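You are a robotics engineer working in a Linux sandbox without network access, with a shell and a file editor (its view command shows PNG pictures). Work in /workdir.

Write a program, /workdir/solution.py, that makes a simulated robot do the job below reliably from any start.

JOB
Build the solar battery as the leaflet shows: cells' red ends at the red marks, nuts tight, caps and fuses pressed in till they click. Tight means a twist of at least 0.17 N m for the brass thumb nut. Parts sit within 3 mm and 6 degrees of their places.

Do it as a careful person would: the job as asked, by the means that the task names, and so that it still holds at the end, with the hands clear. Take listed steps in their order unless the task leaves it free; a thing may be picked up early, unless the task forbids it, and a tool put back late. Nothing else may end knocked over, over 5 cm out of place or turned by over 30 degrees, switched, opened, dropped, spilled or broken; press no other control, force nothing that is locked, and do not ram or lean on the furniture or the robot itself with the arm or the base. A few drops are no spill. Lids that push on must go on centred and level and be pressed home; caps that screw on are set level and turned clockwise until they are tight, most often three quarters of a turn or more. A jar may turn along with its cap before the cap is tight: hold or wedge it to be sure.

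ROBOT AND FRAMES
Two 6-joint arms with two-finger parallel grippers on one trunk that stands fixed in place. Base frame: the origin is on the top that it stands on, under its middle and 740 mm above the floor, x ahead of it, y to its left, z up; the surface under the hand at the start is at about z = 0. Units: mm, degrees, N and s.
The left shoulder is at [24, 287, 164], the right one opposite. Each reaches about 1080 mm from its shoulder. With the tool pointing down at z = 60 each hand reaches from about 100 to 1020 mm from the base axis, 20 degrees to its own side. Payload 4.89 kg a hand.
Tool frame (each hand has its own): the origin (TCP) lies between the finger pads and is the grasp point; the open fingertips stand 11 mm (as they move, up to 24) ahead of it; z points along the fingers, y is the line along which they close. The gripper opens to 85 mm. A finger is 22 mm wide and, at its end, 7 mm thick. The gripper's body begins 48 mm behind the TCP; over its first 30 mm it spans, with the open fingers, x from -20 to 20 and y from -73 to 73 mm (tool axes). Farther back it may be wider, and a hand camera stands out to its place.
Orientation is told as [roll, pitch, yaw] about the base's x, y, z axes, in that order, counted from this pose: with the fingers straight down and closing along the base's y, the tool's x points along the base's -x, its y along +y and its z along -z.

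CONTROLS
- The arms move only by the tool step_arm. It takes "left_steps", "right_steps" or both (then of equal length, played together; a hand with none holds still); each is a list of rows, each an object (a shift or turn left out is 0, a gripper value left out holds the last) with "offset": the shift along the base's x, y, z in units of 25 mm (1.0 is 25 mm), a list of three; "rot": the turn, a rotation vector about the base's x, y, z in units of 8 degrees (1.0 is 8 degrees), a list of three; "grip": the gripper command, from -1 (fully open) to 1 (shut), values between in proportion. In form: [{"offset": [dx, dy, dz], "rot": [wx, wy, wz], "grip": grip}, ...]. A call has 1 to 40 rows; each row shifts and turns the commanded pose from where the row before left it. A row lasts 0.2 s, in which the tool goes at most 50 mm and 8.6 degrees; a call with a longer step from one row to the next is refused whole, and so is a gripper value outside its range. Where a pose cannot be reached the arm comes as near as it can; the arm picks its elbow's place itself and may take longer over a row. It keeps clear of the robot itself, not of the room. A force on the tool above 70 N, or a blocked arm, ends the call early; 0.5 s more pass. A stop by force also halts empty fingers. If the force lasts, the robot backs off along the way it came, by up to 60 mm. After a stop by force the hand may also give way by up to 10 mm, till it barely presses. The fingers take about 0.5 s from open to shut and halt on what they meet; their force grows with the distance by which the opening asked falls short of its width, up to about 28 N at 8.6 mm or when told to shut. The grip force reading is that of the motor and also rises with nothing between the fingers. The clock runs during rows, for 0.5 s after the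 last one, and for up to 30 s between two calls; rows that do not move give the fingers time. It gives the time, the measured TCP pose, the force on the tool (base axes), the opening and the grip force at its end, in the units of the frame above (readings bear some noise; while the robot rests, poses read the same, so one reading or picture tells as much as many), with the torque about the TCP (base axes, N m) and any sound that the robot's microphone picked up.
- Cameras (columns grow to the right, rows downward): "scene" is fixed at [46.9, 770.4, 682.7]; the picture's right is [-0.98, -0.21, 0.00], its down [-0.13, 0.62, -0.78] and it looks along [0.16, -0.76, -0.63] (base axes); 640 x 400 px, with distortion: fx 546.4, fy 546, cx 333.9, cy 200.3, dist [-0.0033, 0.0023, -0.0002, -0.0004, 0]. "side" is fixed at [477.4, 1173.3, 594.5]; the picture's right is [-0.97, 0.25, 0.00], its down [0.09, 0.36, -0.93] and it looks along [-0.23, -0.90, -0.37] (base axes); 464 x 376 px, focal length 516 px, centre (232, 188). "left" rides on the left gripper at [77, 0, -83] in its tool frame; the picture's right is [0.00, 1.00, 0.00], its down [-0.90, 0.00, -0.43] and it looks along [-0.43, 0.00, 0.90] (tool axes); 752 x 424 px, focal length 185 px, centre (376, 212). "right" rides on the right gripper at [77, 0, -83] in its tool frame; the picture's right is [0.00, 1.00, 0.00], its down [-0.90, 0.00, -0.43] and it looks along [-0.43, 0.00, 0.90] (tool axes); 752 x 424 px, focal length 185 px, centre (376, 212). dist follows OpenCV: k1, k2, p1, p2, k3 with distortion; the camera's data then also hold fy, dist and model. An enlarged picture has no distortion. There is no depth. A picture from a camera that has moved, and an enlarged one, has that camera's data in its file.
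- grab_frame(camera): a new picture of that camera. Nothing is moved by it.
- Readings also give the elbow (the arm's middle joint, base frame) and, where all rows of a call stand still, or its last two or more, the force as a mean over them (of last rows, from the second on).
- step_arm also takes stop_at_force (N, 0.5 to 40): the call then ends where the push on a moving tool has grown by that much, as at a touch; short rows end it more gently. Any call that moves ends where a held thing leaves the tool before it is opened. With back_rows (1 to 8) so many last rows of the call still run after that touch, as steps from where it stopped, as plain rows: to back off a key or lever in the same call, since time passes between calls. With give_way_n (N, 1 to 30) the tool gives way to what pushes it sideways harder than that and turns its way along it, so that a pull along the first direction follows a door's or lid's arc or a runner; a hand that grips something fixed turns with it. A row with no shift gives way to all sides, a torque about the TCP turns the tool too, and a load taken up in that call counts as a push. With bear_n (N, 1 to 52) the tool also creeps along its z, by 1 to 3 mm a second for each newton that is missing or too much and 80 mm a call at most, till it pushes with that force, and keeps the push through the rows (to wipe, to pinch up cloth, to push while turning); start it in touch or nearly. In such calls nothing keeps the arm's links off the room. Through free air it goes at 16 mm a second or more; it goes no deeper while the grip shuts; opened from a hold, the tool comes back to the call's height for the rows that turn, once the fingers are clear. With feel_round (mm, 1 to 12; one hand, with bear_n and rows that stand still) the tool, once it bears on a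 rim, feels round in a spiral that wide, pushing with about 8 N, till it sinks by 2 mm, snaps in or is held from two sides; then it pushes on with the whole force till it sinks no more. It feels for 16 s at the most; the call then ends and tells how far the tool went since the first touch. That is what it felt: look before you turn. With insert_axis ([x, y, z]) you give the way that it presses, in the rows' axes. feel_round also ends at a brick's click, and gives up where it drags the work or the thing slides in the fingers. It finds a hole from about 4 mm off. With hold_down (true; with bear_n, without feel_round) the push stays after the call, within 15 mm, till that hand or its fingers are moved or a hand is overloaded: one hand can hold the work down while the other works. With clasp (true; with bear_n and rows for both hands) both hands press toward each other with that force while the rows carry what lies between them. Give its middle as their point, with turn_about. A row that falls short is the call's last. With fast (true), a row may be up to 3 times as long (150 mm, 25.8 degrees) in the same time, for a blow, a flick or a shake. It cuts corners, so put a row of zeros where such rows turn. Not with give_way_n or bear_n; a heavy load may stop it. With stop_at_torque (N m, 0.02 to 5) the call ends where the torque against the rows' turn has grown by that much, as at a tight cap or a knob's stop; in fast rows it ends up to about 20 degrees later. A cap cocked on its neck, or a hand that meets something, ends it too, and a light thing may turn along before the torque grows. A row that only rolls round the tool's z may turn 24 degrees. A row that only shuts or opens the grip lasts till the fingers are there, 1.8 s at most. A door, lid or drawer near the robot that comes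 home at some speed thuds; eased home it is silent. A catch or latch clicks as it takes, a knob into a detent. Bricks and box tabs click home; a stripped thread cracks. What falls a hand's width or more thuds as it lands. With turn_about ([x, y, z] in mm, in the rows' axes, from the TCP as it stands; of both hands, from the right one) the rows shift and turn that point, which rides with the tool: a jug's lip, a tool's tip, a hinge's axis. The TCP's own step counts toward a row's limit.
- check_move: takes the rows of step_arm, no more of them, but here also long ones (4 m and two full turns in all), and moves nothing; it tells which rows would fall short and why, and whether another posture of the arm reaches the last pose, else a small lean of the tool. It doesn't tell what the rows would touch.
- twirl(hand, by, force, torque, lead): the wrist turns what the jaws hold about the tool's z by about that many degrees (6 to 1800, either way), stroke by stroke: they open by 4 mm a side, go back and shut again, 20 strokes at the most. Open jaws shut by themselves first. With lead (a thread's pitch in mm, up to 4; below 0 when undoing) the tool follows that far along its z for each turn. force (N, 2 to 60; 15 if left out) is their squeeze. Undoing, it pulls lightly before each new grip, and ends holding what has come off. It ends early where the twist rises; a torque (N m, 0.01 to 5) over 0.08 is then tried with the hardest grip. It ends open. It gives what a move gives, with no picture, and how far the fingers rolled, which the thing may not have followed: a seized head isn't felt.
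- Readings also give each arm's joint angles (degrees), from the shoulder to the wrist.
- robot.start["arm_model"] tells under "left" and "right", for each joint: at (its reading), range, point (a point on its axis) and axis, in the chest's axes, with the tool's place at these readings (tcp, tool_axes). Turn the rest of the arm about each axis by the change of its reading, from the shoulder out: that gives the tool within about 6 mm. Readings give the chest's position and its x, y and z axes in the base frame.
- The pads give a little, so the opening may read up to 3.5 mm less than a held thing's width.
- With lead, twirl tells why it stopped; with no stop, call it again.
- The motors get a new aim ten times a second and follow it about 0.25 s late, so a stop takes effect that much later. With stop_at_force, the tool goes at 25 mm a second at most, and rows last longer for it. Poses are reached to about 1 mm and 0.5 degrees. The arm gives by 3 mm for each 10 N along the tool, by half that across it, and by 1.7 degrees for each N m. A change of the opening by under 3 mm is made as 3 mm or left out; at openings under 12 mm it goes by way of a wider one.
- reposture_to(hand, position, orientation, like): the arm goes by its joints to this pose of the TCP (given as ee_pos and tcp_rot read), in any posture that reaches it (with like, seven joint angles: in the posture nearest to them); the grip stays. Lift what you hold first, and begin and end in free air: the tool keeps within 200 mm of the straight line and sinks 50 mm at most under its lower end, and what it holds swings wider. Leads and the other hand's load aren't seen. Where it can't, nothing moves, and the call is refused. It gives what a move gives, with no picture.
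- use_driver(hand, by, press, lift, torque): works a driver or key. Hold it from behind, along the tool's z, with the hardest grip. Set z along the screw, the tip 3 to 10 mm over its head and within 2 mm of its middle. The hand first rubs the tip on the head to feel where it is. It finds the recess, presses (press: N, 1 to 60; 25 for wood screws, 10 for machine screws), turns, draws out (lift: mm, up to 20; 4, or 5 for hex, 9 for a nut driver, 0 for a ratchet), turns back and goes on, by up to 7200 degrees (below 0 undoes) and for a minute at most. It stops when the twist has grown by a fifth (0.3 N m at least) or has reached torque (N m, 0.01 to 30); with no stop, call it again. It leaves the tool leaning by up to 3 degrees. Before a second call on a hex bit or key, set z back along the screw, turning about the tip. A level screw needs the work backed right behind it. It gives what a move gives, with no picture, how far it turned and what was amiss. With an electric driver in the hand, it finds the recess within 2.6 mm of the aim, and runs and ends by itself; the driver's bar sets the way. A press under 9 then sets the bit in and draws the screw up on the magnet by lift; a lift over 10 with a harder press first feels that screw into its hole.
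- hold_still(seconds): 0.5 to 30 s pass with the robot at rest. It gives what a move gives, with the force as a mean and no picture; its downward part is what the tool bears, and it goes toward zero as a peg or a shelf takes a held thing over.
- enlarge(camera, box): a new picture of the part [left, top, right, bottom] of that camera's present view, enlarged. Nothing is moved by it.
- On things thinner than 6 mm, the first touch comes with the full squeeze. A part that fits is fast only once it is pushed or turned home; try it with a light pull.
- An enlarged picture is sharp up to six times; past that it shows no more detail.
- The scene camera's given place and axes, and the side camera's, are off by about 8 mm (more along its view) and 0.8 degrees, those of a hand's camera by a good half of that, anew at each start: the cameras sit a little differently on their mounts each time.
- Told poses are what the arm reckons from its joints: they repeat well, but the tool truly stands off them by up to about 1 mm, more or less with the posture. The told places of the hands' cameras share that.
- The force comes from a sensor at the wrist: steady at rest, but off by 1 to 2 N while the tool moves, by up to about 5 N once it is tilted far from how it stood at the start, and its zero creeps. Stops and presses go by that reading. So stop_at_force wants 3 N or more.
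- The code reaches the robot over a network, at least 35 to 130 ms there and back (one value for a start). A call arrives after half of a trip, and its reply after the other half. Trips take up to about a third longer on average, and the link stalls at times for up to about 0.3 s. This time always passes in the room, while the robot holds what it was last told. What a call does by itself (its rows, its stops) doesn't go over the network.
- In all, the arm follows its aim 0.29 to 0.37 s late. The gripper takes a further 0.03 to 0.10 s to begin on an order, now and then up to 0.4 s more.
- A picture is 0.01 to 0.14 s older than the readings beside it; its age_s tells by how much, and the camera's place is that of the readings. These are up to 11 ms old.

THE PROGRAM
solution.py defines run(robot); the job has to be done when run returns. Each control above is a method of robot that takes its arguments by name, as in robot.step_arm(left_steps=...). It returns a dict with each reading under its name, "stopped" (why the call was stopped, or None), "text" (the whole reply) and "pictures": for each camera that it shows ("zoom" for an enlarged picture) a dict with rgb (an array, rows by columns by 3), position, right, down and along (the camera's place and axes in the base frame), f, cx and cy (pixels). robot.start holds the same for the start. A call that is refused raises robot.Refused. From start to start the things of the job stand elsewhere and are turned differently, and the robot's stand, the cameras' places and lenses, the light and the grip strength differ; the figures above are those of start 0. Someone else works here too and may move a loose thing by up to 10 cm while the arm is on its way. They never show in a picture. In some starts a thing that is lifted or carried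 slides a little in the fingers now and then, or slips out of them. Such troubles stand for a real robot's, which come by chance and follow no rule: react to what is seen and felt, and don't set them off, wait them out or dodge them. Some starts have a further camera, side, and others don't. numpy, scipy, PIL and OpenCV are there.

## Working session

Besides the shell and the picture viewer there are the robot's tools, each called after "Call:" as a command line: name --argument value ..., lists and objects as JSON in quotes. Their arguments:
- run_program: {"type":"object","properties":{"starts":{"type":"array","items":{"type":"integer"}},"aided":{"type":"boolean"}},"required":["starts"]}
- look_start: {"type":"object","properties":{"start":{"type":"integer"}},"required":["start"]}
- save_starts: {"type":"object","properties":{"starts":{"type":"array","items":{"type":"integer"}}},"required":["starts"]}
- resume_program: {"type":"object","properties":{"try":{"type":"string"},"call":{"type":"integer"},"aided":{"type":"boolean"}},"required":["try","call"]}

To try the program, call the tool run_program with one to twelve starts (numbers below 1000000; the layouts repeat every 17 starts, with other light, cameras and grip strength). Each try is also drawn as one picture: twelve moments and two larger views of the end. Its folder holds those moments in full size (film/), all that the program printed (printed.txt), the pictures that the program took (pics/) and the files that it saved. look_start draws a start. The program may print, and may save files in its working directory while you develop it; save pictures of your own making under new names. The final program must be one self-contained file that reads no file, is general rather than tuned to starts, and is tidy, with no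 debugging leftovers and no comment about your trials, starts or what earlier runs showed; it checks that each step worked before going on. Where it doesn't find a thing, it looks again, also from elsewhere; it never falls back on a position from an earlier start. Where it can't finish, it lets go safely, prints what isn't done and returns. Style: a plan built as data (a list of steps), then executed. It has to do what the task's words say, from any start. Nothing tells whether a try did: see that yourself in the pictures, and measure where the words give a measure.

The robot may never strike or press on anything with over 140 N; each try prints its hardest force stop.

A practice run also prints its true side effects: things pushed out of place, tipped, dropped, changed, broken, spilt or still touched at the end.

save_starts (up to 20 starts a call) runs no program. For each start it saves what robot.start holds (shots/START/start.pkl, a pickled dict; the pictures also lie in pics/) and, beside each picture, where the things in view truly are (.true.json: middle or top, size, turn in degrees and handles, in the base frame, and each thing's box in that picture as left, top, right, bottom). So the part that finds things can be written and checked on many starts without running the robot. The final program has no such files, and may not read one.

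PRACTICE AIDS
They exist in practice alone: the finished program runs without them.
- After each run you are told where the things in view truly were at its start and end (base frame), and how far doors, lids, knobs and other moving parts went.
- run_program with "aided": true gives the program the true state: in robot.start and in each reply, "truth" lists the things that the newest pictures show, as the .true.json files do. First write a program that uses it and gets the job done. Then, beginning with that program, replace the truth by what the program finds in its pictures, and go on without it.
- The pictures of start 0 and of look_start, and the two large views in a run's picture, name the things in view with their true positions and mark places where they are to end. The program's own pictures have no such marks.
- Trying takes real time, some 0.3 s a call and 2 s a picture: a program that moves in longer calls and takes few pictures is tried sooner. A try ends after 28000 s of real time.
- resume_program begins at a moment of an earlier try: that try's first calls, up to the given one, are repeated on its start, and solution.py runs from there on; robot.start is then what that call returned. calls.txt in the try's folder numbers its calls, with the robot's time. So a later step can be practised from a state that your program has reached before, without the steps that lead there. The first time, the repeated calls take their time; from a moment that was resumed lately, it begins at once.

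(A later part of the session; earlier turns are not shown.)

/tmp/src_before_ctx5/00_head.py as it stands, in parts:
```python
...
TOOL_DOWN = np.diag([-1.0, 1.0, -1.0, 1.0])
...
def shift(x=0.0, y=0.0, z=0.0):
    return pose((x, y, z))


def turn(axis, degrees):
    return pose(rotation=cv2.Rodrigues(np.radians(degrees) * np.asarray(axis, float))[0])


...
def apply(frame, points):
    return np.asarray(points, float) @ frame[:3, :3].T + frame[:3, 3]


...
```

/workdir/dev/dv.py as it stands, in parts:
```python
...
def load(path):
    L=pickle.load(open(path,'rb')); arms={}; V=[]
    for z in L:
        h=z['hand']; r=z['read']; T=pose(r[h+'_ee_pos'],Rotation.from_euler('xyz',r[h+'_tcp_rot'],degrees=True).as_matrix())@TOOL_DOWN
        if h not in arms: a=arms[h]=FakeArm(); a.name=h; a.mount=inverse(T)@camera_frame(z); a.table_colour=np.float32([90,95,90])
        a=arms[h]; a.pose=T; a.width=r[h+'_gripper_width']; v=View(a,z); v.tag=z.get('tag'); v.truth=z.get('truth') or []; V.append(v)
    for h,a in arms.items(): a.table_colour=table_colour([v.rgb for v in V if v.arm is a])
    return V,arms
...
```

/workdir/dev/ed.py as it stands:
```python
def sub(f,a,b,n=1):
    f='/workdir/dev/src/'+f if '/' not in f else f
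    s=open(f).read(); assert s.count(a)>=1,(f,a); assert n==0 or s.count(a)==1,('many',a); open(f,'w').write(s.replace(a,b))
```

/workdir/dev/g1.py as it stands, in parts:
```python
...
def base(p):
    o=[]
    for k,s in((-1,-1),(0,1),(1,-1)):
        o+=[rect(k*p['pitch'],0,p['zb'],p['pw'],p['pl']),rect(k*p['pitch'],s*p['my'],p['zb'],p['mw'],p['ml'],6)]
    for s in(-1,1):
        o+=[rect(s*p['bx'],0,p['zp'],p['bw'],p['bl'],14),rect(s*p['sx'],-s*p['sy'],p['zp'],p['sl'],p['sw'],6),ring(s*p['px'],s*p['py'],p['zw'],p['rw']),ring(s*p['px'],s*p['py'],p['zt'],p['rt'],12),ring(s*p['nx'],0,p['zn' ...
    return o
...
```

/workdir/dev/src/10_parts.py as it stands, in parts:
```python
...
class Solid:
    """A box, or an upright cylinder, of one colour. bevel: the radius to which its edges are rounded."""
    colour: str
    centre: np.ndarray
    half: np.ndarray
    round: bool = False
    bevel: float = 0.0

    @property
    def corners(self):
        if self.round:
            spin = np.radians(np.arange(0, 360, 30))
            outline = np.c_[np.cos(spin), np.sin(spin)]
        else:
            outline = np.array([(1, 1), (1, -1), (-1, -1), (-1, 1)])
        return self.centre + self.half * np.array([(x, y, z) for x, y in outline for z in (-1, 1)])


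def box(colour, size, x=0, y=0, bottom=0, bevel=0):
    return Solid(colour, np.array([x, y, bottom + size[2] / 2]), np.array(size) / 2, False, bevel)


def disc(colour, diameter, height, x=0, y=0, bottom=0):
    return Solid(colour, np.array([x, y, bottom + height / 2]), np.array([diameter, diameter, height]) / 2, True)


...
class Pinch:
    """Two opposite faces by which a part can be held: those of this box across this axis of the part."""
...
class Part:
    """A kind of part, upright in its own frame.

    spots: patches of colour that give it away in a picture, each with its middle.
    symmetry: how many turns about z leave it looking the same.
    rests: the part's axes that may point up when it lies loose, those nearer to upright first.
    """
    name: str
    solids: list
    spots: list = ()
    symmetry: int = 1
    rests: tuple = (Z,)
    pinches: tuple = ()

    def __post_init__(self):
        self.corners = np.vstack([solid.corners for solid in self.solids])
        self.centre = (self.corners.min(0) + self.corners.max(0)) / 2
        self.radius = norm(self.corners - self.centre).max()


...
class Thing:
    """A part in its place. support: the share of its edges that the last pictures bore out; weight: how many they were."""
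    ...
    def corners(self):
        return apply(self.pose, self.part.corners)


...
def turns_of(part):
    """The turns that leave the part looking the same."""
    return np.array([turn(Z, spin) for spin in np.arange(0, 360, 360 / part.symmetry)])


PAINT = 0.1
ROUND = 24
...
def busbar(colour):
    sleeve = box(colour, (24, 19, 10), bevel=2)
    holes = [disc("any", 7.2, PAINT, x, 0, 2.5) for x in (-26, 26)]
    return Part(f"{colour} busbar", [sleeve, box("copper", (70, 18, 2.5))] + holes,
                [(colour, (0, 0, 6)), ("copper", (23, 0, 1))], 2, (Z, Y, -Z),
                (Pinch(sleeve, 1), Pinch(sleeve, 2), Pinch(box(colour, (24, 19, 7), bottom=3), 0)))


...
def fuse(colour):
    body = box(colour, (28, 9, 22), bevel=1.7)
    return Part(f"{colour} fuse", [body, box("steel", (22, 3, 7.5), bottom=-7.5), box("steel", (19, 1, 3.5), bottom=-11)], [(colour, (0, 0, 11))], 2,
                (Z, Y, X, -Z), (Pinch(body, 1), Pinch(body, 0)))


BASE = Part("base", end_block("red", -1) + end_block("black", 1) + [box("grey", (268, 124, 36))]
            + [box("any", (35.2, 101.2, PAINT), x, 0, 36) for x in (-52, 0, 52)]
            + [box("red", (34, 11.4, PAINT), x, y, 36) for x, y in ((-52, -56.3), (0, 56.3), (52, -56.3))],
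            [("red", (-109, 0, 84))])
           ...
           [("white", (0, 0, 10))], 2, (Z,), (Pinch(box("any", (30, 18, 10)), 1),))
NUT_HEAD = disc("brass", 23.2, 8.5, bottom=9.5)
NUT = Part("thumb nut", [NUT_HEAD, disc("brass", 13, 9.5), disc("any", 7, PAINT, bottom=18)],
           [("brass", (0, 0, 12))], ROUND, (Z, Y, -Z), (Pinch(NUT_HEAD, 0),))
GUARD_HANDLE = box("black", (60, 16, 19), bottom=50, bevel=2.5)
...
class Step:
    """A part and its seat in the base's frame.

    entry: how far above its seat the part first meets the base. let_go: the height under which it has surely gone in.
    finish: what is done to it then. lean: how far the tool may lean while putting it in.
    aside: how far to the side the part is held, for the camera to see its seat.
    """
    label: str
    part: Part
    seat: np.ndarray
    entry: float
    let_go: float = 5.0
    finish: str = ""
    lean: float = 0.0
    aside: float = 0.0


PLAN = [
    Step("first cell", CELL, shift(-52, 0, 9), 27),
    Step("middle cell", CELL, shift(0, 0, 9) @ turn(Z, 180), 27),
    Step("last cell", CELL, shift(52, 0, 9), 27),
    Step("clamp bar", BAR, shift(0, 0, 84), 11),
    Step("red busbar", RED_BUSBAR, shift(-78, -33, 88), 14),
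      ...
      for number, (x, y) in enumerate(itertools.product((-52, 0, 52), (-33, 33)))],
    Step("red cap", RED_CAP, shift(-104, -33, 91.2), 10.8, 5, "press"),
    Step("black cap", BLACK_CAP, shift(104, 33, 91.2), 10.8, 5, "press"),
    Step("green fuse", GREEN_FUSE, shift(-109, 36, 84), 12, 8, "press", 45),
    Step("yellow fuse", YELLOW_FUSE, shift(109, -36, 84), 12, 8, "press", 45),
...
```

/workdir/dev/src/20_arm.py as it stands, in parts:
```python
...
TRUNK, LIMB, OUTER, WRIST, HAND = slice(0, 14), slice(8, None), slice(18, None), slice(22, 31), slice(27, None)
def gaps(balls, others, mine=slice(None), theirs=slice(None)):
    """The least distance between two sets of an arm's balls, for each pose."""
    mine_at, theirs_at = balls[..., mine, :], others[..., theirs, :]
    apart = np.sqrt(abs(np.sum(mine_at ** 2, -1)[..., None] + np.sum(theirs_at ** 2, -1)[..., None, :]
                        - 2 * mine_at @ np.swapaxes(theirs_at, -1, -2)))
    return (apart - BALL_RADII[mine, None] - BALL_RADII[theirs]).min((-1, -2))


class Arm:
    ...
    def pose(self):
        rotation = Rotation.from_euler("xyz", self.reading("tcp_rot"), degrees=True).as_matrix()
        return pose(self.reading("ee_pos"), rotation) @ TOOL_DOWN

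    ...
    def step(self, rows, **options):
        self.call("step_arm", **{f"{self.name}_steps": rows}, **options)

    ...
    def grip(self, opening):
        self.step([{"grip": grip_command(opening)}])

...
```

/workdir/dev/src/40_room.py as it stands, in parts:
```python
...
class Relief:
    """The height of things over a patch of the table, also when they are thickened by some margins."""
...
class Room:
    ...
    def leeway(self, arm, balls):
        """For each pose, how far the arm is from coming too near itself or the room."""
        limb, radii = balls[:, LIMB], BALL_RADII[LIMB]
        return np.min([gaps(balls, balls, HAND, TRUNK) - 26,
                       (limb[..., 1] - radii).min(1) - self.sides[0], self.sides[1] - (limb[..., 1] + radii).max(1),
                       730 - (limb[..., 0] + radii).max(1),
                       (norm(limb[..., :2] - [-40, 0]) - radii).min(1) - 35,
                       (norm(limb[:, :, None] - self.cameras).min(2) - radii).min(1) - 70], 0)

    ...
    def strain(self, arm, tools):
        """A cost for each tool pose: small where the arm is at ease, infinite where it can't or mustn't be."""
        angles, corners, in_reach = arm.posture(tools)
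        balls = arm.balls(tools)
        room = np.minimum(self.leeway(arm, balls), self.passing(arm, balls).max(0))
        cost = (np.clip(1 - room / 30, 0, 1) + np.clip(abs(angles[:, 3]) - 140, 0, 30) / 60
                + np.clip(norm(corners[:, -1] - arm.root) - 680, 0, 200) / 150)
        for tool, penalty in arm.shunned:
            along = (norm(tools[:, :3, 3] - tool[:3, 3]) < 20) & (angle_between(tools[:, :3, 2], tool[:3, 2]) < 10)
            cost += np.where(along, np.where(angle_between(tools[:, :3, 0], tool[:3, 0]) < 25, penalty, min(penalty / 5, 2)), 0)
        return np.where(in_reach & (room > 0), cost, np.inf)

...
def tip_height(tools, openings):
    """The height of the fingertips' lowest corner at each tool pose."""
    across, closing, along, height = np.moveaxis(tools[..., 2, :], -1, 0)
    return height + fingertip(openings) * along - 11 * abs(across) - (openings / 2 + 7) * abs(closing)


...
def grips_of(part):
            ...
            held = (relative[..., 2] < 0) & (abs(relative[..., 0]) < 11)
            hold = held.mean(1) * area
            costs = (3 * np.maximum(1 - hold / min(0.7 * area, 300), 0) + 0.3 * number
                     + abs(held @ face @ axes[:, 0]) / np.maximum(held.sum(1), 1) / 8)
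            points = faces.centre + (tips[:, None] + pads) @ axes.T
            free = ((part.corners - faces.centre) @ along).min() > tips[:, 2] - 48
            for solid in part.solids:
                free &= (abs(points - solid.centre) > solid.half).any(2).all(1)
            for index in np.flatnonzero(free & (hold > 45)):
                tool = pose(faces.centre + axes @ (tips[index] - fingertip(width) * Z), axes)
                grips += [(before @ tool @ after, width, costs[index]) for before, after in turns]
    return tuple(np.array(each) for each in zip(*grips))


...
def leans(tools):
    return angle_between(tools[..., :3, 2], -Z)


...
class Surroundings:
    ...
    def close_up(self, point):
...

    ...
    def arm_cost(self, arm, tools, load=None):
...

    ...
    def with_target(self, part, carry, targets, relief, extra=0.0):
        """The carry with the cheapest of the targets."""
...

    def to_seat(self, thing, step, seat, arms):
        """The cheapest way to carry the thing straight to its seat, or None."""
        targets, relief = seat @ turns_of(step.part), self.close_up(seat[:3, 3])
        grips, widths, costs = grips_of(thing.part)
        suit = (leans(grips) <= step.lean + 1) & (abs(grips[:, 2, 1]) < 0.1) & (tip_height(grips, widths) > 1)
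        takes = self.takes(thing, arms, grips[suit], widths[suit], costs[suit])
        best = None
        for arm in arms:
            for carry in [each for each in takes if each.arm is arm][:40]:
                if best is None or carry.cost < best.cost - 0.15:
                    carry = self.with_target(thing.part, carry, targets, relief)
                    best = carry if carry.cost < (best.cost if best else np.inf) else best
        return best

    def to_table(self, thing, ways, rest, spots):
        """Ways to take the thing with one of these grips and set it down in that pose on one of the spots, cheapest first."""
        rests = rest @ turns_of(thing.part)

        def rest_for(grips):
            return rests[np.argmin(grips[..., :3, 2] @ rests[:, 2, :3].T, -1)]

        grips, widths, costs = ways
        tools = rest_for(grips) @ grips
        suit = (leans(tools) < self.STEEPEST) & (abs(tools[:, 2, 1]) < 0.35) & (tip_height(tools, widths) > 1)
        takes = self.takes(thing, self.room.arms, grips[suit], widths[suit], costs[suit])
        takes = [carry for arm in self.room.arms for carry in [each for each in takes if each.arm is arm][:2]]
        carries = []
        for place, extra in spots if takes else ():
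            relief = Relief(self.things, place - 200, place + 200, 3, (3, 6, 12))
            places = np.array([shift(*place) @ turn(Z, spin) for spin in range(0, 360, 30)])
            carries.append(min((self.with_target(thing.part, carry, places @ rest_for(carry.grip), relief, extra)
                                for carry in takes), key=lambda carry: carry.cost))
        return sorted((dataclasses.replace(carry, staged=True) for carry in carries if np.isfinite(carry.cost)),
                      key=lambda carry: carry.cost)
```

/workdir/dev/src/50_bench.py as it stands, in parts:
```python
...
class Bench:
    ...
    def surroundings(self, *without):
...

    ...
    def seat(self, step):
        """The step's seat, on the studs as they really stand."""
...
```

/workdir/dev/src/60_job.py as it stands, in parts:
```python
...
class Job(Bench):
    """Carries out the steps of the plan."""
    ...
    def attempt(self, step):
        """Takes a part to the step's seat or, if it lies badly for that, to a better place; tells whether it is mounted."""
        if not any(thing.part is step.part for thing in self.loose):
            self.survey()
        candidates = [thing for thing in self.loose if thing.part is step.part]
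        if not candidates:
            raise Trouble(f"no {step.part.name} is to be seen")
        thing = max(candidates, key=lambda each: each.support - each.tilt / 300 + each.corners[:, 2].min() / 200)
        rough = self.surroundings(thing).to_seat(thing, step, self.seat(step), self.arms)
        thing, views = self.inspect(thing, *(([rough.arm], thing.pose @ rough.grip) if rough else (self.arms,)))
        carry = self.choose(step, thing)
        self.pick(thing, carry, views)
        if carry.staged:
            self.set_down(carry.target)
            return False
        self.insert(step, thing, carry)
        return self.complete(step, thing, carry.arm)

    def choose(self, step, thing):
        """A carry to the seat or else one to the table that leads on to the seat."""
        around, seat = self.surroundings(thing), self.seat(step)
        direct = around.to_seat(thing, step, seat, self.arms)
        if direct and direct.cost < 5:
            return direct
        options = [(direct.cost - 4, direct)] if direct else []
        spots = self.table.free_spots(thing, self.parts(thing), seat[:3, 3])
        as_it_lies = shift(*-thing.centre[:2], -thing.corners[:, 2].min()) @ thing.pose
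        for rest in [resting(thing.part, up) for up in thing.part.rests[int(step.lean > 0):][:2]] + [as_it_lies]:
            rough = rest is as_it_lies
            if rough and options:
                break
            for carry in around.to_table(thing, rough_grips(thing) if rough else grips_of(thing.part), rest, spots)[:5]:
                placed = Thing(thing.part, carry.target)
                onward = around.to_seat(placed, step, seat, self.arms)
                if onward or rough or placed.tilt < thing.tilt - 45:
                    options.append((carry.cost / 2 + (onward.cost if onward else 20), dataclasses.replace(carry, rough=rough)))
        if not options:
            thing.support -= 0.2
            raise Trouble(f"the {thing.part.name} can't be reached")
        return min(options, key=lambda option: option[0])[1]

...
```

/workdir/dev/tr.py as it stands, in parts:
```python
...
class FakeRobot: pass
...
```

```bash
cd /workdir/dev; cat t27.py; cat t25.py | head -60; cat mk.sh; cat st.sh; cat ed.py
```

```text
"""planner coverage on random placements"""
from tr import *
seed=int(sys.argv[1]); rng=np.random.default_rng(seed)
R=Run(sys.argv[2]); w=R.E[-1][1]; j=off_job(R,w); j.loose=[]
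fails=0; cnt=[]
for n in range(int(sys.argv[3])):
    k=rng.choice([0,3,4,5,8,9,11,13,14,15,16,17,16,17]); step=PLAN[k]; part=step.part
    j.mounted={s:Thing(s.part,j.base.pose@s.seat) for s in PLAN[:k]}
    up=Z if part is BAR else part.rests[rng.choice([0,0,1,1,len(part.rests)-1])] if 'fuse' not in part.name else Y
    while 1:
        p=np.array([rng.uniform(80,520),j.base.centre[1]+rng.uniform(-480,480),0])
        if rng.random()<.5: p=apply(j.base.pose,(rng.uniform(-190,190),rng.uniform(-120,120),0))*[1,1,0]
        t=Thing(part,shift(*p)@turn(Z,rng.uniform(0,360))@resting(part,up),.8)
        pts=apply(t.pose,np.vstack([solid_edges(s,999*X,3)[0] for s in part.solids]))
        h=Relief([j.base]+j.table.fixtures,p-200,p+200,1,(2,)).levels[0]; rel=Relief([j.base]+j.table.fixtures,p-200,p+200,1,(2,))
        H=pts[:,2]-rel.headroom(pts)[0]
        if H.max()<6.5 and np.ptp(H)<1 and pts[:,0].max()<530 and p[0]>75 and min(norm(pts[:,:2]-a.root[:2]).min() for a in j.arms)>95 and norm(pts[:,:2]-[-20,0]).min()>70: t.pose=shift(z=H.max())@t.pose; break
    j.loose=[t]; log=D(t); t0=time.time()
    for m in range(6):
        try: r=j.choose(step,t)
        except Trouble as e: log+=' FAIL'; m=9; break
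        log+=f" {r.arm.name[0]}{'R' if r.rough else 'S' if r.staged else 'D'}{r.cost:.1f}"
        if not r.staged: break
        t.pose=r.target
    cnt.append(m+1)
    if m>=3: print(step.label,log,'base-rel',apply(inverse(j.base.pose),p).round()[:2],f'{time.time()-t0:.0f}s',flush=True)
print(np.bincount(cnt))
from tr import *
for name,label in (('017_start4','green fuse'),('017_start5','nut 6')):
    R=Run(name); w=[w for n,w in R.E if n=='choose'][-1]; j=off_job(R,w)
    step=next(s for s in PLAN if s.label==label); thing=[t for t in j.loose if t.part is step.part][0]
    for k in range(4):
        t=time.time(); r=j.choose(step,thing)
        print(label,D(thing),r.arm.name,round(r.cost,2),'staged'*r.staged,'rough'*r.rough,leans(thing.pose@r.grip).round(),leans(r.target@r.grip).round(),r.width,r.opening,r.target[:3,3].round(),f'{time.time()-t:.1f}s')
        if not r.staged: break
        thing.pose=r.target
#!/bin/sh
# mk.sh [N steps]: dev build with tracer
cd /workdir; cat dev/src/*.py dev/trace.py > solution.py; [ -n "$1" ] && echo "DEV_STEPS=$1" >> solution.py; python3 -m py_compile solution.py
#!/bin/sh
# st.sh RUN [from-pattern] : trace without calls/survey lists
grep -v '^\[[^]]*\]      ' /workdir/runs/$1/trace.txt | grep -v '^   \|attempt done True\|! attempt' | sed -n "/${2:-c0}/,\$p" | cut -c1-${3:-190}
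def sub(f,a,b,n=1):
    f='/workdir/dev/src/'+f if '/' not in f else f
    s=open(f).read(); assert s.count(a)>=1,(f,a); assert n==0 or s.count(a)==1,('many',a); open(f,'w').write(s.replace(a,b))
```

```bash
cd /workdir/dev; cat tr.py; cat trace.py; ls ../shots/1 ../shots/1/pics; python3 -c "
import json,glob
f=sorted(glob.glob('/workdir/shots/1/pics/*scene*.true.json'))[0]
d=json.load(open(f)); print(str(d)[:1500])"; ls ../runs | tail -20
```

```text
"""load traces: R=Run('014_start0'); R.view(i); R.world(i) -> assembly, loose"""
from dv import *
PARTS={p.name:p for p in sum(FAMILIES,(BASE,))}
class FakeRobot: pass
class OffArm(Arm): pose=None; width=85
def off_arm(h,start):
    r=FakeRobot(); r.start=pickle.load(open(f'/workdir/shots/{start%17}/start.pkl','rb')); a=Arm(r,h); p=a.pose; a.__class__=OffArm; a.pose=p; return a
class Run:
    def __init__(s,name):
        s.dir='/workdir/runs/'+name; d=pickle.load(open(s.dir+'/trace.pkl','rb')); s.V,s.E=d['views'],d['events']
        s.files=sorted(glob.glob(s.dir+'/pics/*_zoom.png'),key=lambda f:int(f.split('/')[-1].split('_')[0]))[-len(s.V):]
        w=s.E[-1][1]; s.arms={}
        for h in('left','right'): a=s.arms[h]=off_arm(h,int(name.split('start')[1].split('_')[0])); a.mount=w['mounts'][h]; a.table_colour=w['colours'][h]
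    def view(s,i):
        d=s.V[i]; a=s.arms[d['hand']]; a.pose=d['tool']; a.width=d['width']
        v=View(a,dict(rgb=np.ascontiguousarray(cv2.imread(s.files[i])[...,::-1]),f=d['f'],cx=d['cx'],cy=d['cy'])); v.by=d['by']; return v
    def things(s,w):
        A=([Thing(BASE,w['base'])] if w['base'] is not None else [])+[Thing(PARTS[n],p) for _,n,p in w['mounted']]
        return A,[Thing(PARTS[n],p,q) for n,p,q in w['loose']]
    def before(s,i): return s.things(s.V[i]['world'])
    def after(s,i):
        return s.things(next((w for n,w in s.E if w['nviews']>i),s.E[-1][1]))
def show(R,idx,cols=2,k=1,over=True,out='/workdir/view/m.png',scale=1):
    ims=[]
    for i in idx:
        v=R.view(i); A,L=R.after(i); ims.append(draw(v,A+L if over else [],k))
    mont(ims,cols,out,scale,[f'{i} {R.V[i]["by"]} {R.V[i]["hand"]}' for i in idx])
def off_job(R,w):
    """a Job as it stood in the world w of a trace"""
    r=FakeRobot(); r.start=pickle.load(open(f'/workdir/shots/{int(R.dir.split("start")[-1].split("_")[0])%17}/start.pkl','rb')); j=Job(r)
    for a in j.arms: a.mount=w['mounts'][a.name]; a.table_colour=w['colours'][a.name]
    A,j.loose=R.things(w); j.base=A[0]; j.mounted={next(s for s in PLAN if s.label==l):t for (l,_,_),t in zip(w['mounted'],A[1:])}
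    V=[]
    for i,v in enumerate(R.V):
        if v['by']!='sweep': break
        V.append(R.view(i))
    j.table=Table(V); j.room.sides=w['sides']; return j
if __name__=='__main__':
    a=sys.argv; show(Run(a[1]),[int(i) for i in a[2].split(',')],int(a[3]),1,len(a)<6,scale=float(a[4]) if len(a)>4 else 1)


# ================================================================ dev tracer (not part of the final program)
import pickle, time, traceback, os
_T = {'views': [], 'events': [], 'calls': 0, 't0': time.time(), 'job': None}
_log = open('trace.txt', 'w')
def P(*a, out=False):
    line = ' '.join(np.array2string(np.round(x, 1), separator=',', suppress_small=True).replace(' ', '') if isinstance(x, np.ndarray) else f'{x:.2f}' if isinstance(x, (float, np.floating)) else str(x) for x in a)
    _log.write(f"[c{_T['calls']} v{len(_T['views'])}] {line}\n"); _log.flush()
    if out: print(f"[c{_T['calls']}] " + line)
def D(t): return f"{t.part.name}({t.centre[0]:.1f},{t.centre[1]:.1f},{t.centre[2]:.1f} t{t.tilt:.0f} y{np.degrees(np.arctan2(t.pose[1,0],t.pose[0,0])):.0f} q{t.support:.2f})"
def _world():
    j = _T['job']
    return dict(base=j.base and j.base.pose, mounted=[(s.label, t.part.name, t.pose) for s, t in j.mounted.items()], loose=[(t.part.name, t.pose, t.support) for t in j.loose],
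                mounts={a.name: a.mount for a in j.arms}, colours={a.name: a.table_colour for a in j.arms}, shunned={a.name: list(a.shunned) for a in j.arms},
                fixtures=[(t.part.name, [(s.colour, s.centre, s.half) for s in t.part.solids], t.pose) for t in j.table.fixtures] if j.table else [], sides=j.room.sides, span=j.span,
                calls=_T['calls'], nviews=len(_T['views']))
def _dump(): pickle.dump({k: _T[k] for k in ('views', 'events')}, open('trace.pkl', 'wb'))
def _wrap(cls, name, after=None, before=None):
    f = getattr(cls, name)
    def g(self, *a, **k):
        if before: before(self, *a, **k)
        t = time.process_time()
        try: r = f(self, *a, **k)
        except Trouble as e:
            P('  !', name, e); raise
        finally:
            if cls is not Arm: _T['events'].append((name, _world()))
        if after: after(self, r, time.process_time() - t, *a, **k)
        return r
    setattr(cls, name, g)
_view_init = View.__init__
def _vi(self, arm, picture):
    _view_init(self, arm, picture); _T['calls'] += 1
    _T['views'].append(dict(call=_T['calls'], hand=arm.name, tool=self.tool, width=arm.width, f=picture['f'], cx=picture['cx'], cy=picture['cy'], world=_world(), by=traceback.extract_stack()[-3].name,
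                            told=inverse(arm.pose) @ camera_frame(picture)))
View.__init__ = _vi
def _called(arm, r, t, control, **k):
    _T['calls'] += 1; r = arm.reply; n = arm.name
    extra = [l.replace('the force on the tool changed by as much as was asked', 'FORCE')[:170] for l in r['text'].split('\n') if not l.startswith(('left_', 'right_', 'chest', 'clock', 'left joints', 'right joints'))]
    opts = {a: b for a, b in k.items() if not a.endswith('steps') and a not in ('insert_axis', 'hand')}
    P('    ', n[0], control[:5], len(k.get(n + '_steps', [])), opts or '', np.array(r[n + '_ee_pos']), np.array(r[n + '_tcp_rot']), 'F', np.array(r[n + '_ft_force']), 'w', r[n + '_gripper_width'], *extra)
_wrap(Arm, 'call', _called)
_wrap(Arm, 'reaches', lambda a, r, t, tools: (_T.update(calls=_T['calls'] + 1), r or P('  refused', a.name, tools[-1][:3, 3], a.robot.check_move(**{a.name + '_steps': a.rows(tools, 4000, 360)})['text'][:200], _T.update(calls=_T['calls'] + 1))))
_wrap(Job, 'survey', lambda j, r, t: P('survey', f'cpu{t:.0f}', D(j.base), 'back', j.table.back, len(j.table.fixtures), '\n   ' + '\n   '.join(D(x) for x in j.loose)))
_wrap(Job, 'calibrate', lambda j, r, t, a: P('calibrate', a.name, a.calibrated, step_between([v for v in _T['views'] if v['hand'] == a.name][0]['told'], a.mount) * 1, D(j.base)))
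_wrap(Job, 'attempt', lambda j, r, t, s: (P('attempt done', r, f'cpu{t:.0f}'), _dump()), lambda j, s: (P('==', s.label), _dump()))
_wrap(Job, 'inspect', lambda j, r, t, th, *a: P('  inspect', D(th), '->', D(r[0]), f'cpu{t:.1f}'))
_wrap(Job, 'choose', lambda j, r, t, s, th: P('  choose', r.arm.name, 'cost', r.cost, 'staged' * r.staged, 'rough' * r.rough, 'lean', float(leans(th.pose @ r.grip)), float(leans(r.target @ r.grip)), 'open', r.opening, 'to', r.target[:3, 3], f'cpu{t:.1f}'))
_wrap(Job, 'pick', lambda j, r, t, th, c, v: P('  picked', D(th), 'w', c.arm.width))
def _pre_line(j, s, th, c): _T['grip'], _T['base'] = c.grip, j.base.pose
_wrap(Job, 'line_up', lambda j, r, t, s, th, c: P('  line_up base', step_between(_T['base'], j.base.pose), j.base.support, 'inhand', step_between(inverse(_T['grip']), inverse(c.grip)), th.support, 'tool', r[:3, 3]), _pre_line)
_wrap(Job, 'check', lambda j, r, t, s, th, a: P('  check', r, th.support, 'base', step_between(_T['base'], j.base.pose), j.base.support), lambda j, *a: _T.update(base=j.base.pose))
_run, _init = run, Job.__init__
def _ji(self, robot): _T['job'] = self; _init(self, robot)
Job.__init__ = _ji
def run(robot):
    if 'DEV_STEPS' in globals(): PLAN[:] = [PLAN[i] for i in DEV_STEPS]
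    try: _run(robot)
    except BaseException:
        P(traceback.format_exc()[-1500:], out=True)
    finally:
        _dump(); import resource
        P('real', round(time.time() - _T['t0']), 'cpu', round(time.process_time()), 'MB', resource.getrusage(resource.RUSAGE_SELF).ru_maxrss // 1024, 'robot', max(a.reply['clock'] for a in _T['job'].arms), out=True)
../shots/1:
pics
start.pkl

../shots/1/pics:
000_left.json
000_left.png
000_left.true.json
000_right.json
000_right.png
000_right.true.json
000_scene.json
000_scene.png
000_scene.true.json
000_side.json
000_side.png
000_side.true.json
{'time_s': 0.0, 'things': [{'name': 'battery base', 'centre': [373.0, 371.0, 51.0], 'size': [268.0, 124.0, 102.0], 'yaw': 156.0, 'tilt': 0, 'foot_top_z': [0.0, 102.0], 'box': [323, 151, 433, 225]}, {'name': 'blue battery cell', 'centre': [450.0, 725.0, 52.0], 'size': [34.0, 100.0, 91.0], 'yaw': -90.0, 'tilt': 0, 'foot_top_z': [6.0, 97.0], 'box': [361, 74, 397, 104]}, {'name': 'blue battery cell', 'centre': [450.0, 645.0, 52.0], 'size': [34.0, 100.0, 91.0], 'yaw': -90.0, 'tilt': 0, 'foot_top_z': [6.0, 97.0], 'box': [366, 93, 403, 123]}, {'name': 'blue battery cell', 'centre': [454.0, 551.0, 52.0], 'size': [34.0, 100.0, 91.0], 'yaw': -104.0, 'tilt': 0, 'foot_top_z': [6.0, 97.0], 'box': [374, 118, 411, 146]}, {'name': 'red busbar', 'centre': [325.0, 615.0, 11.0], 'size': [70.0, 19.0, 10.0], 'yaw': 0.0, 'tilt': 0, 'foot_top_z': [6.0, 16.0], 'box': [335, 125, 357, 133]}, {'name': 'orange busbar', 'centre': [325.0, 735.0, 11.0], 'size': [70.0, 19.0, 10.0], 'yaw': 0.0, 'tilt': 0, 'foot_top_z': [6.0, 16.0], 'box': [325, 96, 349, 104]}, {'name': 'orange busbar', 'centre': [306.0, 543.0, 11.0], 'size': [70.0, 19.0, 10.0], 'yaw': 26.0, 'tilt': 0, 'foot_top_z': [6.0, 16.0], 'box': [338, 141, 353, 151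]}, {'name': 'black busbar', 'centre': [325.0, 675.0, 11.0], 'size': [70.0, 19.0, 10.0], 'yaw': 0.0, 'tilt': 0, 'foot_top_z': [6.0, 16.0], 'box': [329, 110, 352, 118]}, {'name': 'white clamp bar', 'centre': [365.0, 85.0, 11.0], 'size': [226.0, 18.0, 10.0], 'yaw': 0.0, 'tilt': 0, 'foot_top_z':
014_start0
015_start0
015_start12
015_start3
016_start1
016_start11
016_start13
016_start16
016_start5
016_start7
017_start12
017_start2
017_start4
017_start5
018_start12
019_start12
020_start12
020_start13
020_start4
020_start5
```

```bash
cd /workdir/dev; cat > t28.py <<'E'
"""seat reachability in all 17 layouts with an upright tool"""
from tr import *
import json
def layout(n):
    r=FakeRobot(); r.start=pickle.load(open(f'/workdir/shots/{n}/start.pkl','rb')); j=Job(r)
    T=json.load(open(f'/workdir/shots/{n}/pics/000_scene.true.json'))['things']
    b=next(t for t in T if t['name']=='battery base')
    j.base=Thing(BASE,shift(*b['centre'][:2])@turn(Z,b['yaw'])); return j,T
if __name__=='__main__':
  for n in range(17):
    j,T=layout(n); out=[]
    for k,s in enumerate(PLAN):
        j.mounted={q:Thing(q.part,j.base.pose@q.seat) for q in PLAN[:k]}
        around=j.surroundings()
        top=(j.base.pose@s.seat)[:3,3]+(s.part.corners[:,2].max()+15)*Z
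        tools=np.array([shift(*top)@turn(Z,y)@TOOL_DOWN for y in range(0,360,15)])
        f=[np.isfinite(around.arm_cost(a,tools)).sum() for a in j.arms]
        out.append(f'{f[0]}/{f[1]}')
    print(n,j.base.pose[:2,3].round(),round(np.degrees(np.arctan2(j.base.pose[1,0],j.base.pose[0,0]))),' '.join(out))
E
python3 t28.py
```

```text
0 [342. -47.] -96 22/22 23/22 22/23 23/22 22/23 22/22 22/22 22/22 22/22 22/22 22/22 22/22 22/22 22/22 22/22 22/22 22/22 22/22 23/22
1 [373. 371.] 156 22/22 22/23 22/18 22/23 22/0 22/22 22/0 19/0 23/22 22/22 22/0 22/23 23/0 22/8 22/0 5/0 22/22 19/0 22/23
2 [338. -74.] 0 22/22 22/22 22/23 22/22 22/22 22/22 22/22 22/22 22/22 22/22 22/23 23/22 23/22 22/22 22/22 22/23 22/22 22/22 22/22
3 [349. -32.] 153 22/22 22/22 23/22 22/22 22/22 23/22 22/22 22/23 22/22 23/23 22/22 22/22 22/23 22/22 22/22 22/22 22/22 22/22 22/22
4 [428. -39.] 87 22/22 22/22 22/22 22/22 22/22 22/23 22/22 22/22 22/22 23/22 22/23 22/22 22/22 22/22 22/22 23/22 22/22 22/22 22/22
5 [399.  55.] -91 22/23 22/22 22/22 22/22 22/22 22/22 22/22 22/22 22/22 22/22 22/22 23/22 22/22 22/22 22/22 22/23 22/23 22/22 22/22
6 [306. -71.] -152 22/22 22/22 22/22 22/22 22/22 22/22 22/22 22/22 22/22 23/22 22/22 22/22 22/22 22/22 22/22 20/22 22/23 23/23 22/22
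7 [394. 256.] -91 22/22 22/22 22/22 22/22 22/22 23/22 22/22 23/22 22/22 22/22 22/22 22/22 23/22 22/22 23/23 22/22 22/22 22/22 22/22
8 [343. -84.] 171 23/22 22/22 22/22 22/22 22/23 22/22 22/22 22/22 22/22 22/22 23/22 22/22 22/22 22/22 22/22 22/22 22/22 22/22 22/22
9 [362. -49.] 177 22/23 22/22 22/22 22/22 22/22 23/23 22/22 22/22 22/22 22/22 22/22 23/22 23/22 22/22 22/23 22/22 22/22 22/22 22/22
10 [367. -46.] -86 22/22 22/22 22/22 22/22 22/23 22/22 22/22 23/22 22/22 22/22 23/22 22/22 22/23 22/22 22/22 22/22 23/22 22/22 22/22
11 [390. -60.] -90 22/22 22/22 23/22 22/22 22/22 22/22 22/23 23/22 22/22 22/22 23/22 22/23 22/22 22/22 22/22 22/22 23/22 22/22 22/22
12 [390. -60.] -90 22/22 22/22 23/22 22/22 22/22 22/22 22/23 23/22 22/22 22/22 23/22 22/23 22/22 22/22 22/22 22/22 23/22 22/22 22/22
13 [311. -83.] -9 22/22 22/22 22/23 22/22 22/22 22/22 22/22 22/22 22/22 22/22 22/22 22/22 22/22 22/22 23/22 22/23 22/22 23/22 22/22
14 [390.  90.] -90 22/22 22/23 22/22 22/23 22/22 22/22 22/23 22/22 22/22 22/23 23/22 22/22 22/22 22/22 22/22 22/22 22/22 22/22 22/23
15 [433. -54.] 100 22/22 22/23 22/22 22/23 22/22 22/22 22/22 22/22 22/22 23/22 22/22 22/23 22/22 22/22 22/22 22/22 22/22 22/22 22/23
16 [328. -50.] 92 22/23 23/22 22/22 23/22 22/22 22/22 22/22 22/22 22/22 22/22 22/22 22/22 22/22 23/23 22/22 22/22 22/22 22/23 23/22
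```

Call:
save_starts --starts '[18,35,52,22]'

```text
shots/18: start.pkl, pics/000_scene.true.json, pics/000_right.true.json, pics/000_left.true.json, pics/000_side.true.json
shots/35: start.pkl, pics/000_scene.true.json, pics/000_right.true.json, pics/000_left.true.json, pics/000_side.true.json
shots/52: start.pkl, pics/000_scene.true.json, pics/000_right.true.json, pics/000_left.true.json, pics/000_side.true.json
shots/22: start.pkl, pics/000_scene.true.json, pics/000_right.true.json, pics/000_left.true.json, pics/000_side.true.json
```

```bash
cd /workdir/dev; python3 - <<'E'
from t28 import *
for n in (1,18,35,52,5,22):
    j,T=layout(n); print(n,j.base.pose[:2,3].round(),[a.root.round() for a in j.arms],[a.pose[:3,3].round() for a in j.arms], [(t['name'][:9],t['centre'],t['tilt']) for t in T if 'fuse' in t['name']])
E
```

```text
1 [373. 371.] [array([ 60., 420., 164.]), array([  60., -420.,  164.])] [array([208., 923., 292.]), array([474.,  24., 312.])] []
18 [373. 371.] [array([ 60., 420., 164.]), array([  60., -420.,  164.])] [array([207., 920., 361.]), array([381.,  75., 365.])] []
35 [373. 371.] [array([ 60., 420., 164.]), array([  60., -420.,  164.])] [array([333., 511., 330.]), array([468.,  82., 353.])] []
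52 [373. 371.] [array([ 60., 420., 164.]), array([  60., -420.,  164.])] [array([206., 929., 268.]), array([389.,   8., 375.])] []
5 [399.  55.] [array([ 60., 420., 164.]), array([  60., -420.,  164.])] [array([649., 436., 285.]), array([ 548., -118.,  296.])] []
22 [399.  55.] [array([ 60., 420., 164.]), array([  60., -420.,  164.])] [array([638., 392., 345.]), array([ 535., -168.,  366.])] []
```

```bash
cd /workdir/dev; python3 - <<'E'
from ed import sub
# parts
sub('10_parts.py','''    sleeve = box(colour, (24, 19, 10), bevel=2)
    holes''','''    sleeve, strip = box(colour, (24, 19, 10), bevel=2), box("copper", (70, 18, 2.5))
    holes''')
sub('10_parts.py','[sleeve, box("copper", (70, 18, 2.5))] + holes','[sleeve, strip] + holes')
sub('10_parts.py','Pinch(box(colour, (24, 19, 7), bottom=3), 0)))','Pinch(box(colour, (24, 19, 7), bottom=3), 0), Pinch(strip, 0)))')
sub('10_parts.py','(Z, Y, X, -Z), (Pinch(body, 1)','(Y, X, Z, -Z), (Pinch(body, 1)')
sub('10_parts.py','''NUT_HEAD = disc("brass", 23.2, 8.5, bottom=9.5)
NUT = Part("thumb nut", [NUT_HEAD, disc("brass", 13, 9.5), disc("any", 7, PAINT, bottom=18)],
           [("brass", (0, 0, 12))], ROUND, (Z, Y, -Z), (Pinch(NUT_HEAD, 0),))''','''NUT_HEAD, NUT_COLLAR = disc("brass", 23.2, 8.5, bottom=9.5), disc("brass", 13, 9.5)
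NUT = Part("thumb nut", [NUT_HEAD, NUT_COLLAR, disc("any", 7, PAINT, bottom=18)],
           [("brass", (0, 0, 12))], ROUND, (Z, Y, -Z), (Pinch(NUT_HEAD, 0), Pinch(NUT_COLLAR, 0)))''')
sub('10_parts.py',"rests: the part's axes that may point up when it lies loose, those nearer to upright first.","rests: the part's axes that may point up when it lies loose, the handier ones first.")
sub('10_parts.py','''    finish: what is done to it then. lean: how far the tool may lean while putting it in.
    aside: how far to the side the part is held, for the camera to see its seat.''','''    finish: what is done to it then. aside: how far to the side the part is held, for the camera to see its seat.''')
sub('10_parts.py','    lean: float = 0.0\n','')
sub('10_parts.py','"press", 45)','"press")',0)
sub('10_parts.py','''    @property
    def centre(self):
        return apply(self.pose, self.part.centre)
''','''    @property
    def rest(self):
        """The number of the part's rest that comes nearest to how it lies."""
        return np.argmax((self.pose[2, :3] @ turns_of(self.part)[:, :3, :3] @ np.transpose(self.part.rests)).max(0))

    @property
    def centre(self):
        return apply(self.pose, self.part.centre)
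''')
# room
sub('40_room.py','gaps(balls, balls, HAND, TRUNK) - 26','gaps(balls, balls, HAND, TRUNK) - 20')
sub('40_room.py','cost = (np.clip(1 - room / 30, 0, 1) +','cost = (np.clip(1 - room / 30, 0, 1) + np.clip(3 - room / 2, 0, 3) +')
sub('40_room.py','free & (hold > 45)','free & (hold > min(45, 0.4 * area))')
sub('40_room.py','''    def to_seat(self, thing, step, seat, arms):
        """The cheapest way to carry the thing straight to its seat, or None."""
        targets, relief = seat @ turns_of(step.part), self.close_up(seat[:3, 3])''','''    def to_seat(self, thing, seat, arms):
        """The cheapest way to carry the thing straight to its seat, or None."""
        targets, relief = seat @ turns_of(thing.part), self.close_up(seat[:3, 3])''')
sub('40_room.py','(leans(grips) <= step.lean + 1) &','(leans(grips) < self.STEEPEST) &')
s=open('src/40_room.py').read()
i=s.index('    def to_table(')
s=s[:i]+'''    def awkwardness(self, frames):
        """For poses of a thing on the table, what it would cost to take it from the side of its top."""
        top = frames[0, :3, 2] * [1, 1, 0]
        lean = shift(z=25) @ turn(np.cross(Z, top), 45) @ turn(Z, np.degrees(np.arctan2(top[1], top[0])))
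        tools = frames @ pose(rotation=frames[0, :3, :3].T) @ lean
        return np.min([self.arm_cost(arm, tools @ turn(Z, spin) @ TOOL_DOWN)
                       for arm in self.room.arms for spin in (0, 180)], 0).clip(0, 8)

    def to_table(self, thing, ways, rest, spots):
        """Ways to take the thing with one of these grips and set it down in that pose on one of the spots, cheapest first."""
        rests = rest @ turns_of(thing.part)

        def rest_for(grips, widths):
            """The pose that suits each grip, raised if the fingertips would else be in the table."""
            frames = rests[np.argmin(grips[:, :3, 2] @ rests[:, 2, :3].T, -1)]
            drops = np.maximum(1.5 - tip_height(frames @ grips, widths), 0)
            frames[:, 2, 3] += drops
            return frames, drops

        grips, widths, costs = ways
        frames, drops = rest_for(grips, widths)
        suit = (leans(frames @ grips) < self.STEEPEST) & (abs((frames @ grips)[:, 2, 1]) < 0.35) & (drops < 6)
        takes = self.takes(thing, self.room.arms, grips[suit], widths[suit], (costs + drops / 3)[suit])
        takes = [carry for arm in self.room.arms for carry in [each for each in takes if each.arm is arm][:2]]
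        carries = []
        for place, extra in spots if takes else ():
            relief = Relief(self.things, place - 200, place + 200, 3, (3, 6, 12))
            places = np.array([shift(*place) @ turn(Z, spin) for spin in range(0, 360, 30)])
            extra = extra + self.awkwardness(places @ rest) / 2
            carries.append(min((self.with_target(thing.part, carry, places @ rest_for(carry.grip[None], carry.width)[0], relief, extra)
                                for carry in takes), key=lambda carry: carry.cost))
        return sorted((dataclasses.replace(carry, staged=True) for carry in carries if np.isfinite(carry.cost)),
                      key=lambda carry: carry.cost)
'''
open('src/40_room.py','w').write(s)
sub('60_job.py','.to_seat(thing, step, self.seat(step), self.arms)','.to_seat(thing, self.seat(step), self.arms)')
sub('60_job.py','around.to_seat(thing, step, seat, self.arms)','around.to_seat(thing, seat, self.arms)')
sub('60_job.py','around.to_seat(placed, step, seat, self.arms)','around.to_seat(placed, seat, self.arms)')
sub('60_job.py','thing.part.rests[int(step.lean > 0):][:2]','thing.part.rests[:2]')
sub('60_job.py','placed.tilt < thing.tilt - 45','placed.rest < thing.rest')
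E
sed -i "s/up=Z if part is BAR.*/up=Z if part is BAR else part.rests[rng.choice([0,0,1,1,len(part.rests)-1])] if 'fuse' not in part.name else [Y,Y,Y,X,-Z][rng.integers(5)]/" t27.py
(timeout 560 python3 t27.py 1 017_start4 100 > /tmp/a.txt 2>&1 &  timeout 560 python3 t27.py 2 016_start1 100 > /tmp/b.txt 2>&1; wait); cat /tmp/a.txt /tmp/b.txt
```

```text
first cell cell(145.1,267.9,17.0 t90 y-77 q0.80 w0) FAIL base-rel [292. 298.] 0s
Traceback (most recent call last):
  File "/workdir/dev/t27.py", line 20, in <module>
    try: r=j.choose(step,t)
           ~~~~~~~~^^^^^^^^
  File "/workdir/dev/src/60_job.py", line 44, in choose
    direct = around.to_seat(thing, seat, self.arms)
  File "/workdir/dev/src/40_room.py", line 298, in to_seat
    grips, widths, costs = grips_of(thing.part)
                           ~~~~~~~~^^^^^^^^^^^^
  File "/workdir/dev/src/40_room.py", line 167, in grips_of
    relative = face @ axes - tips[:, None]
               ~~~~~~~~~~~~^~~~~~~~~~~~~~~
ValueError: operands could not be broadcast together with shapes (400,3) (0,1) 
Traceback (most recent call last):
  File "/workdir/dev/t27.py", line 20, in <module>
    try: r=j.choose(step,t)
           ~~~~~~~~^^^^^^^^
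  File "/workdir/dev/src/60_job.py", line 44, in choose
    direct = around.to_seat(thing, seat, self.arms)
  File "/workdir/dev/src/40_room.py", line 298, in to_seat
    grips, widths, costs = grips_of(thing.part)
                           ~~~~~~~~^^^^^^^^^^^^
  File "/workdir/dev/src/40_room.py", line 167, in grips_of
    relative = face @ axes - tips[:, None]
               ~~~~~~~~~~~~^~~~~~~~~~~~~~~
ValueError: operands could not be broadcast together with shapes (400,3) (0,1) 
```

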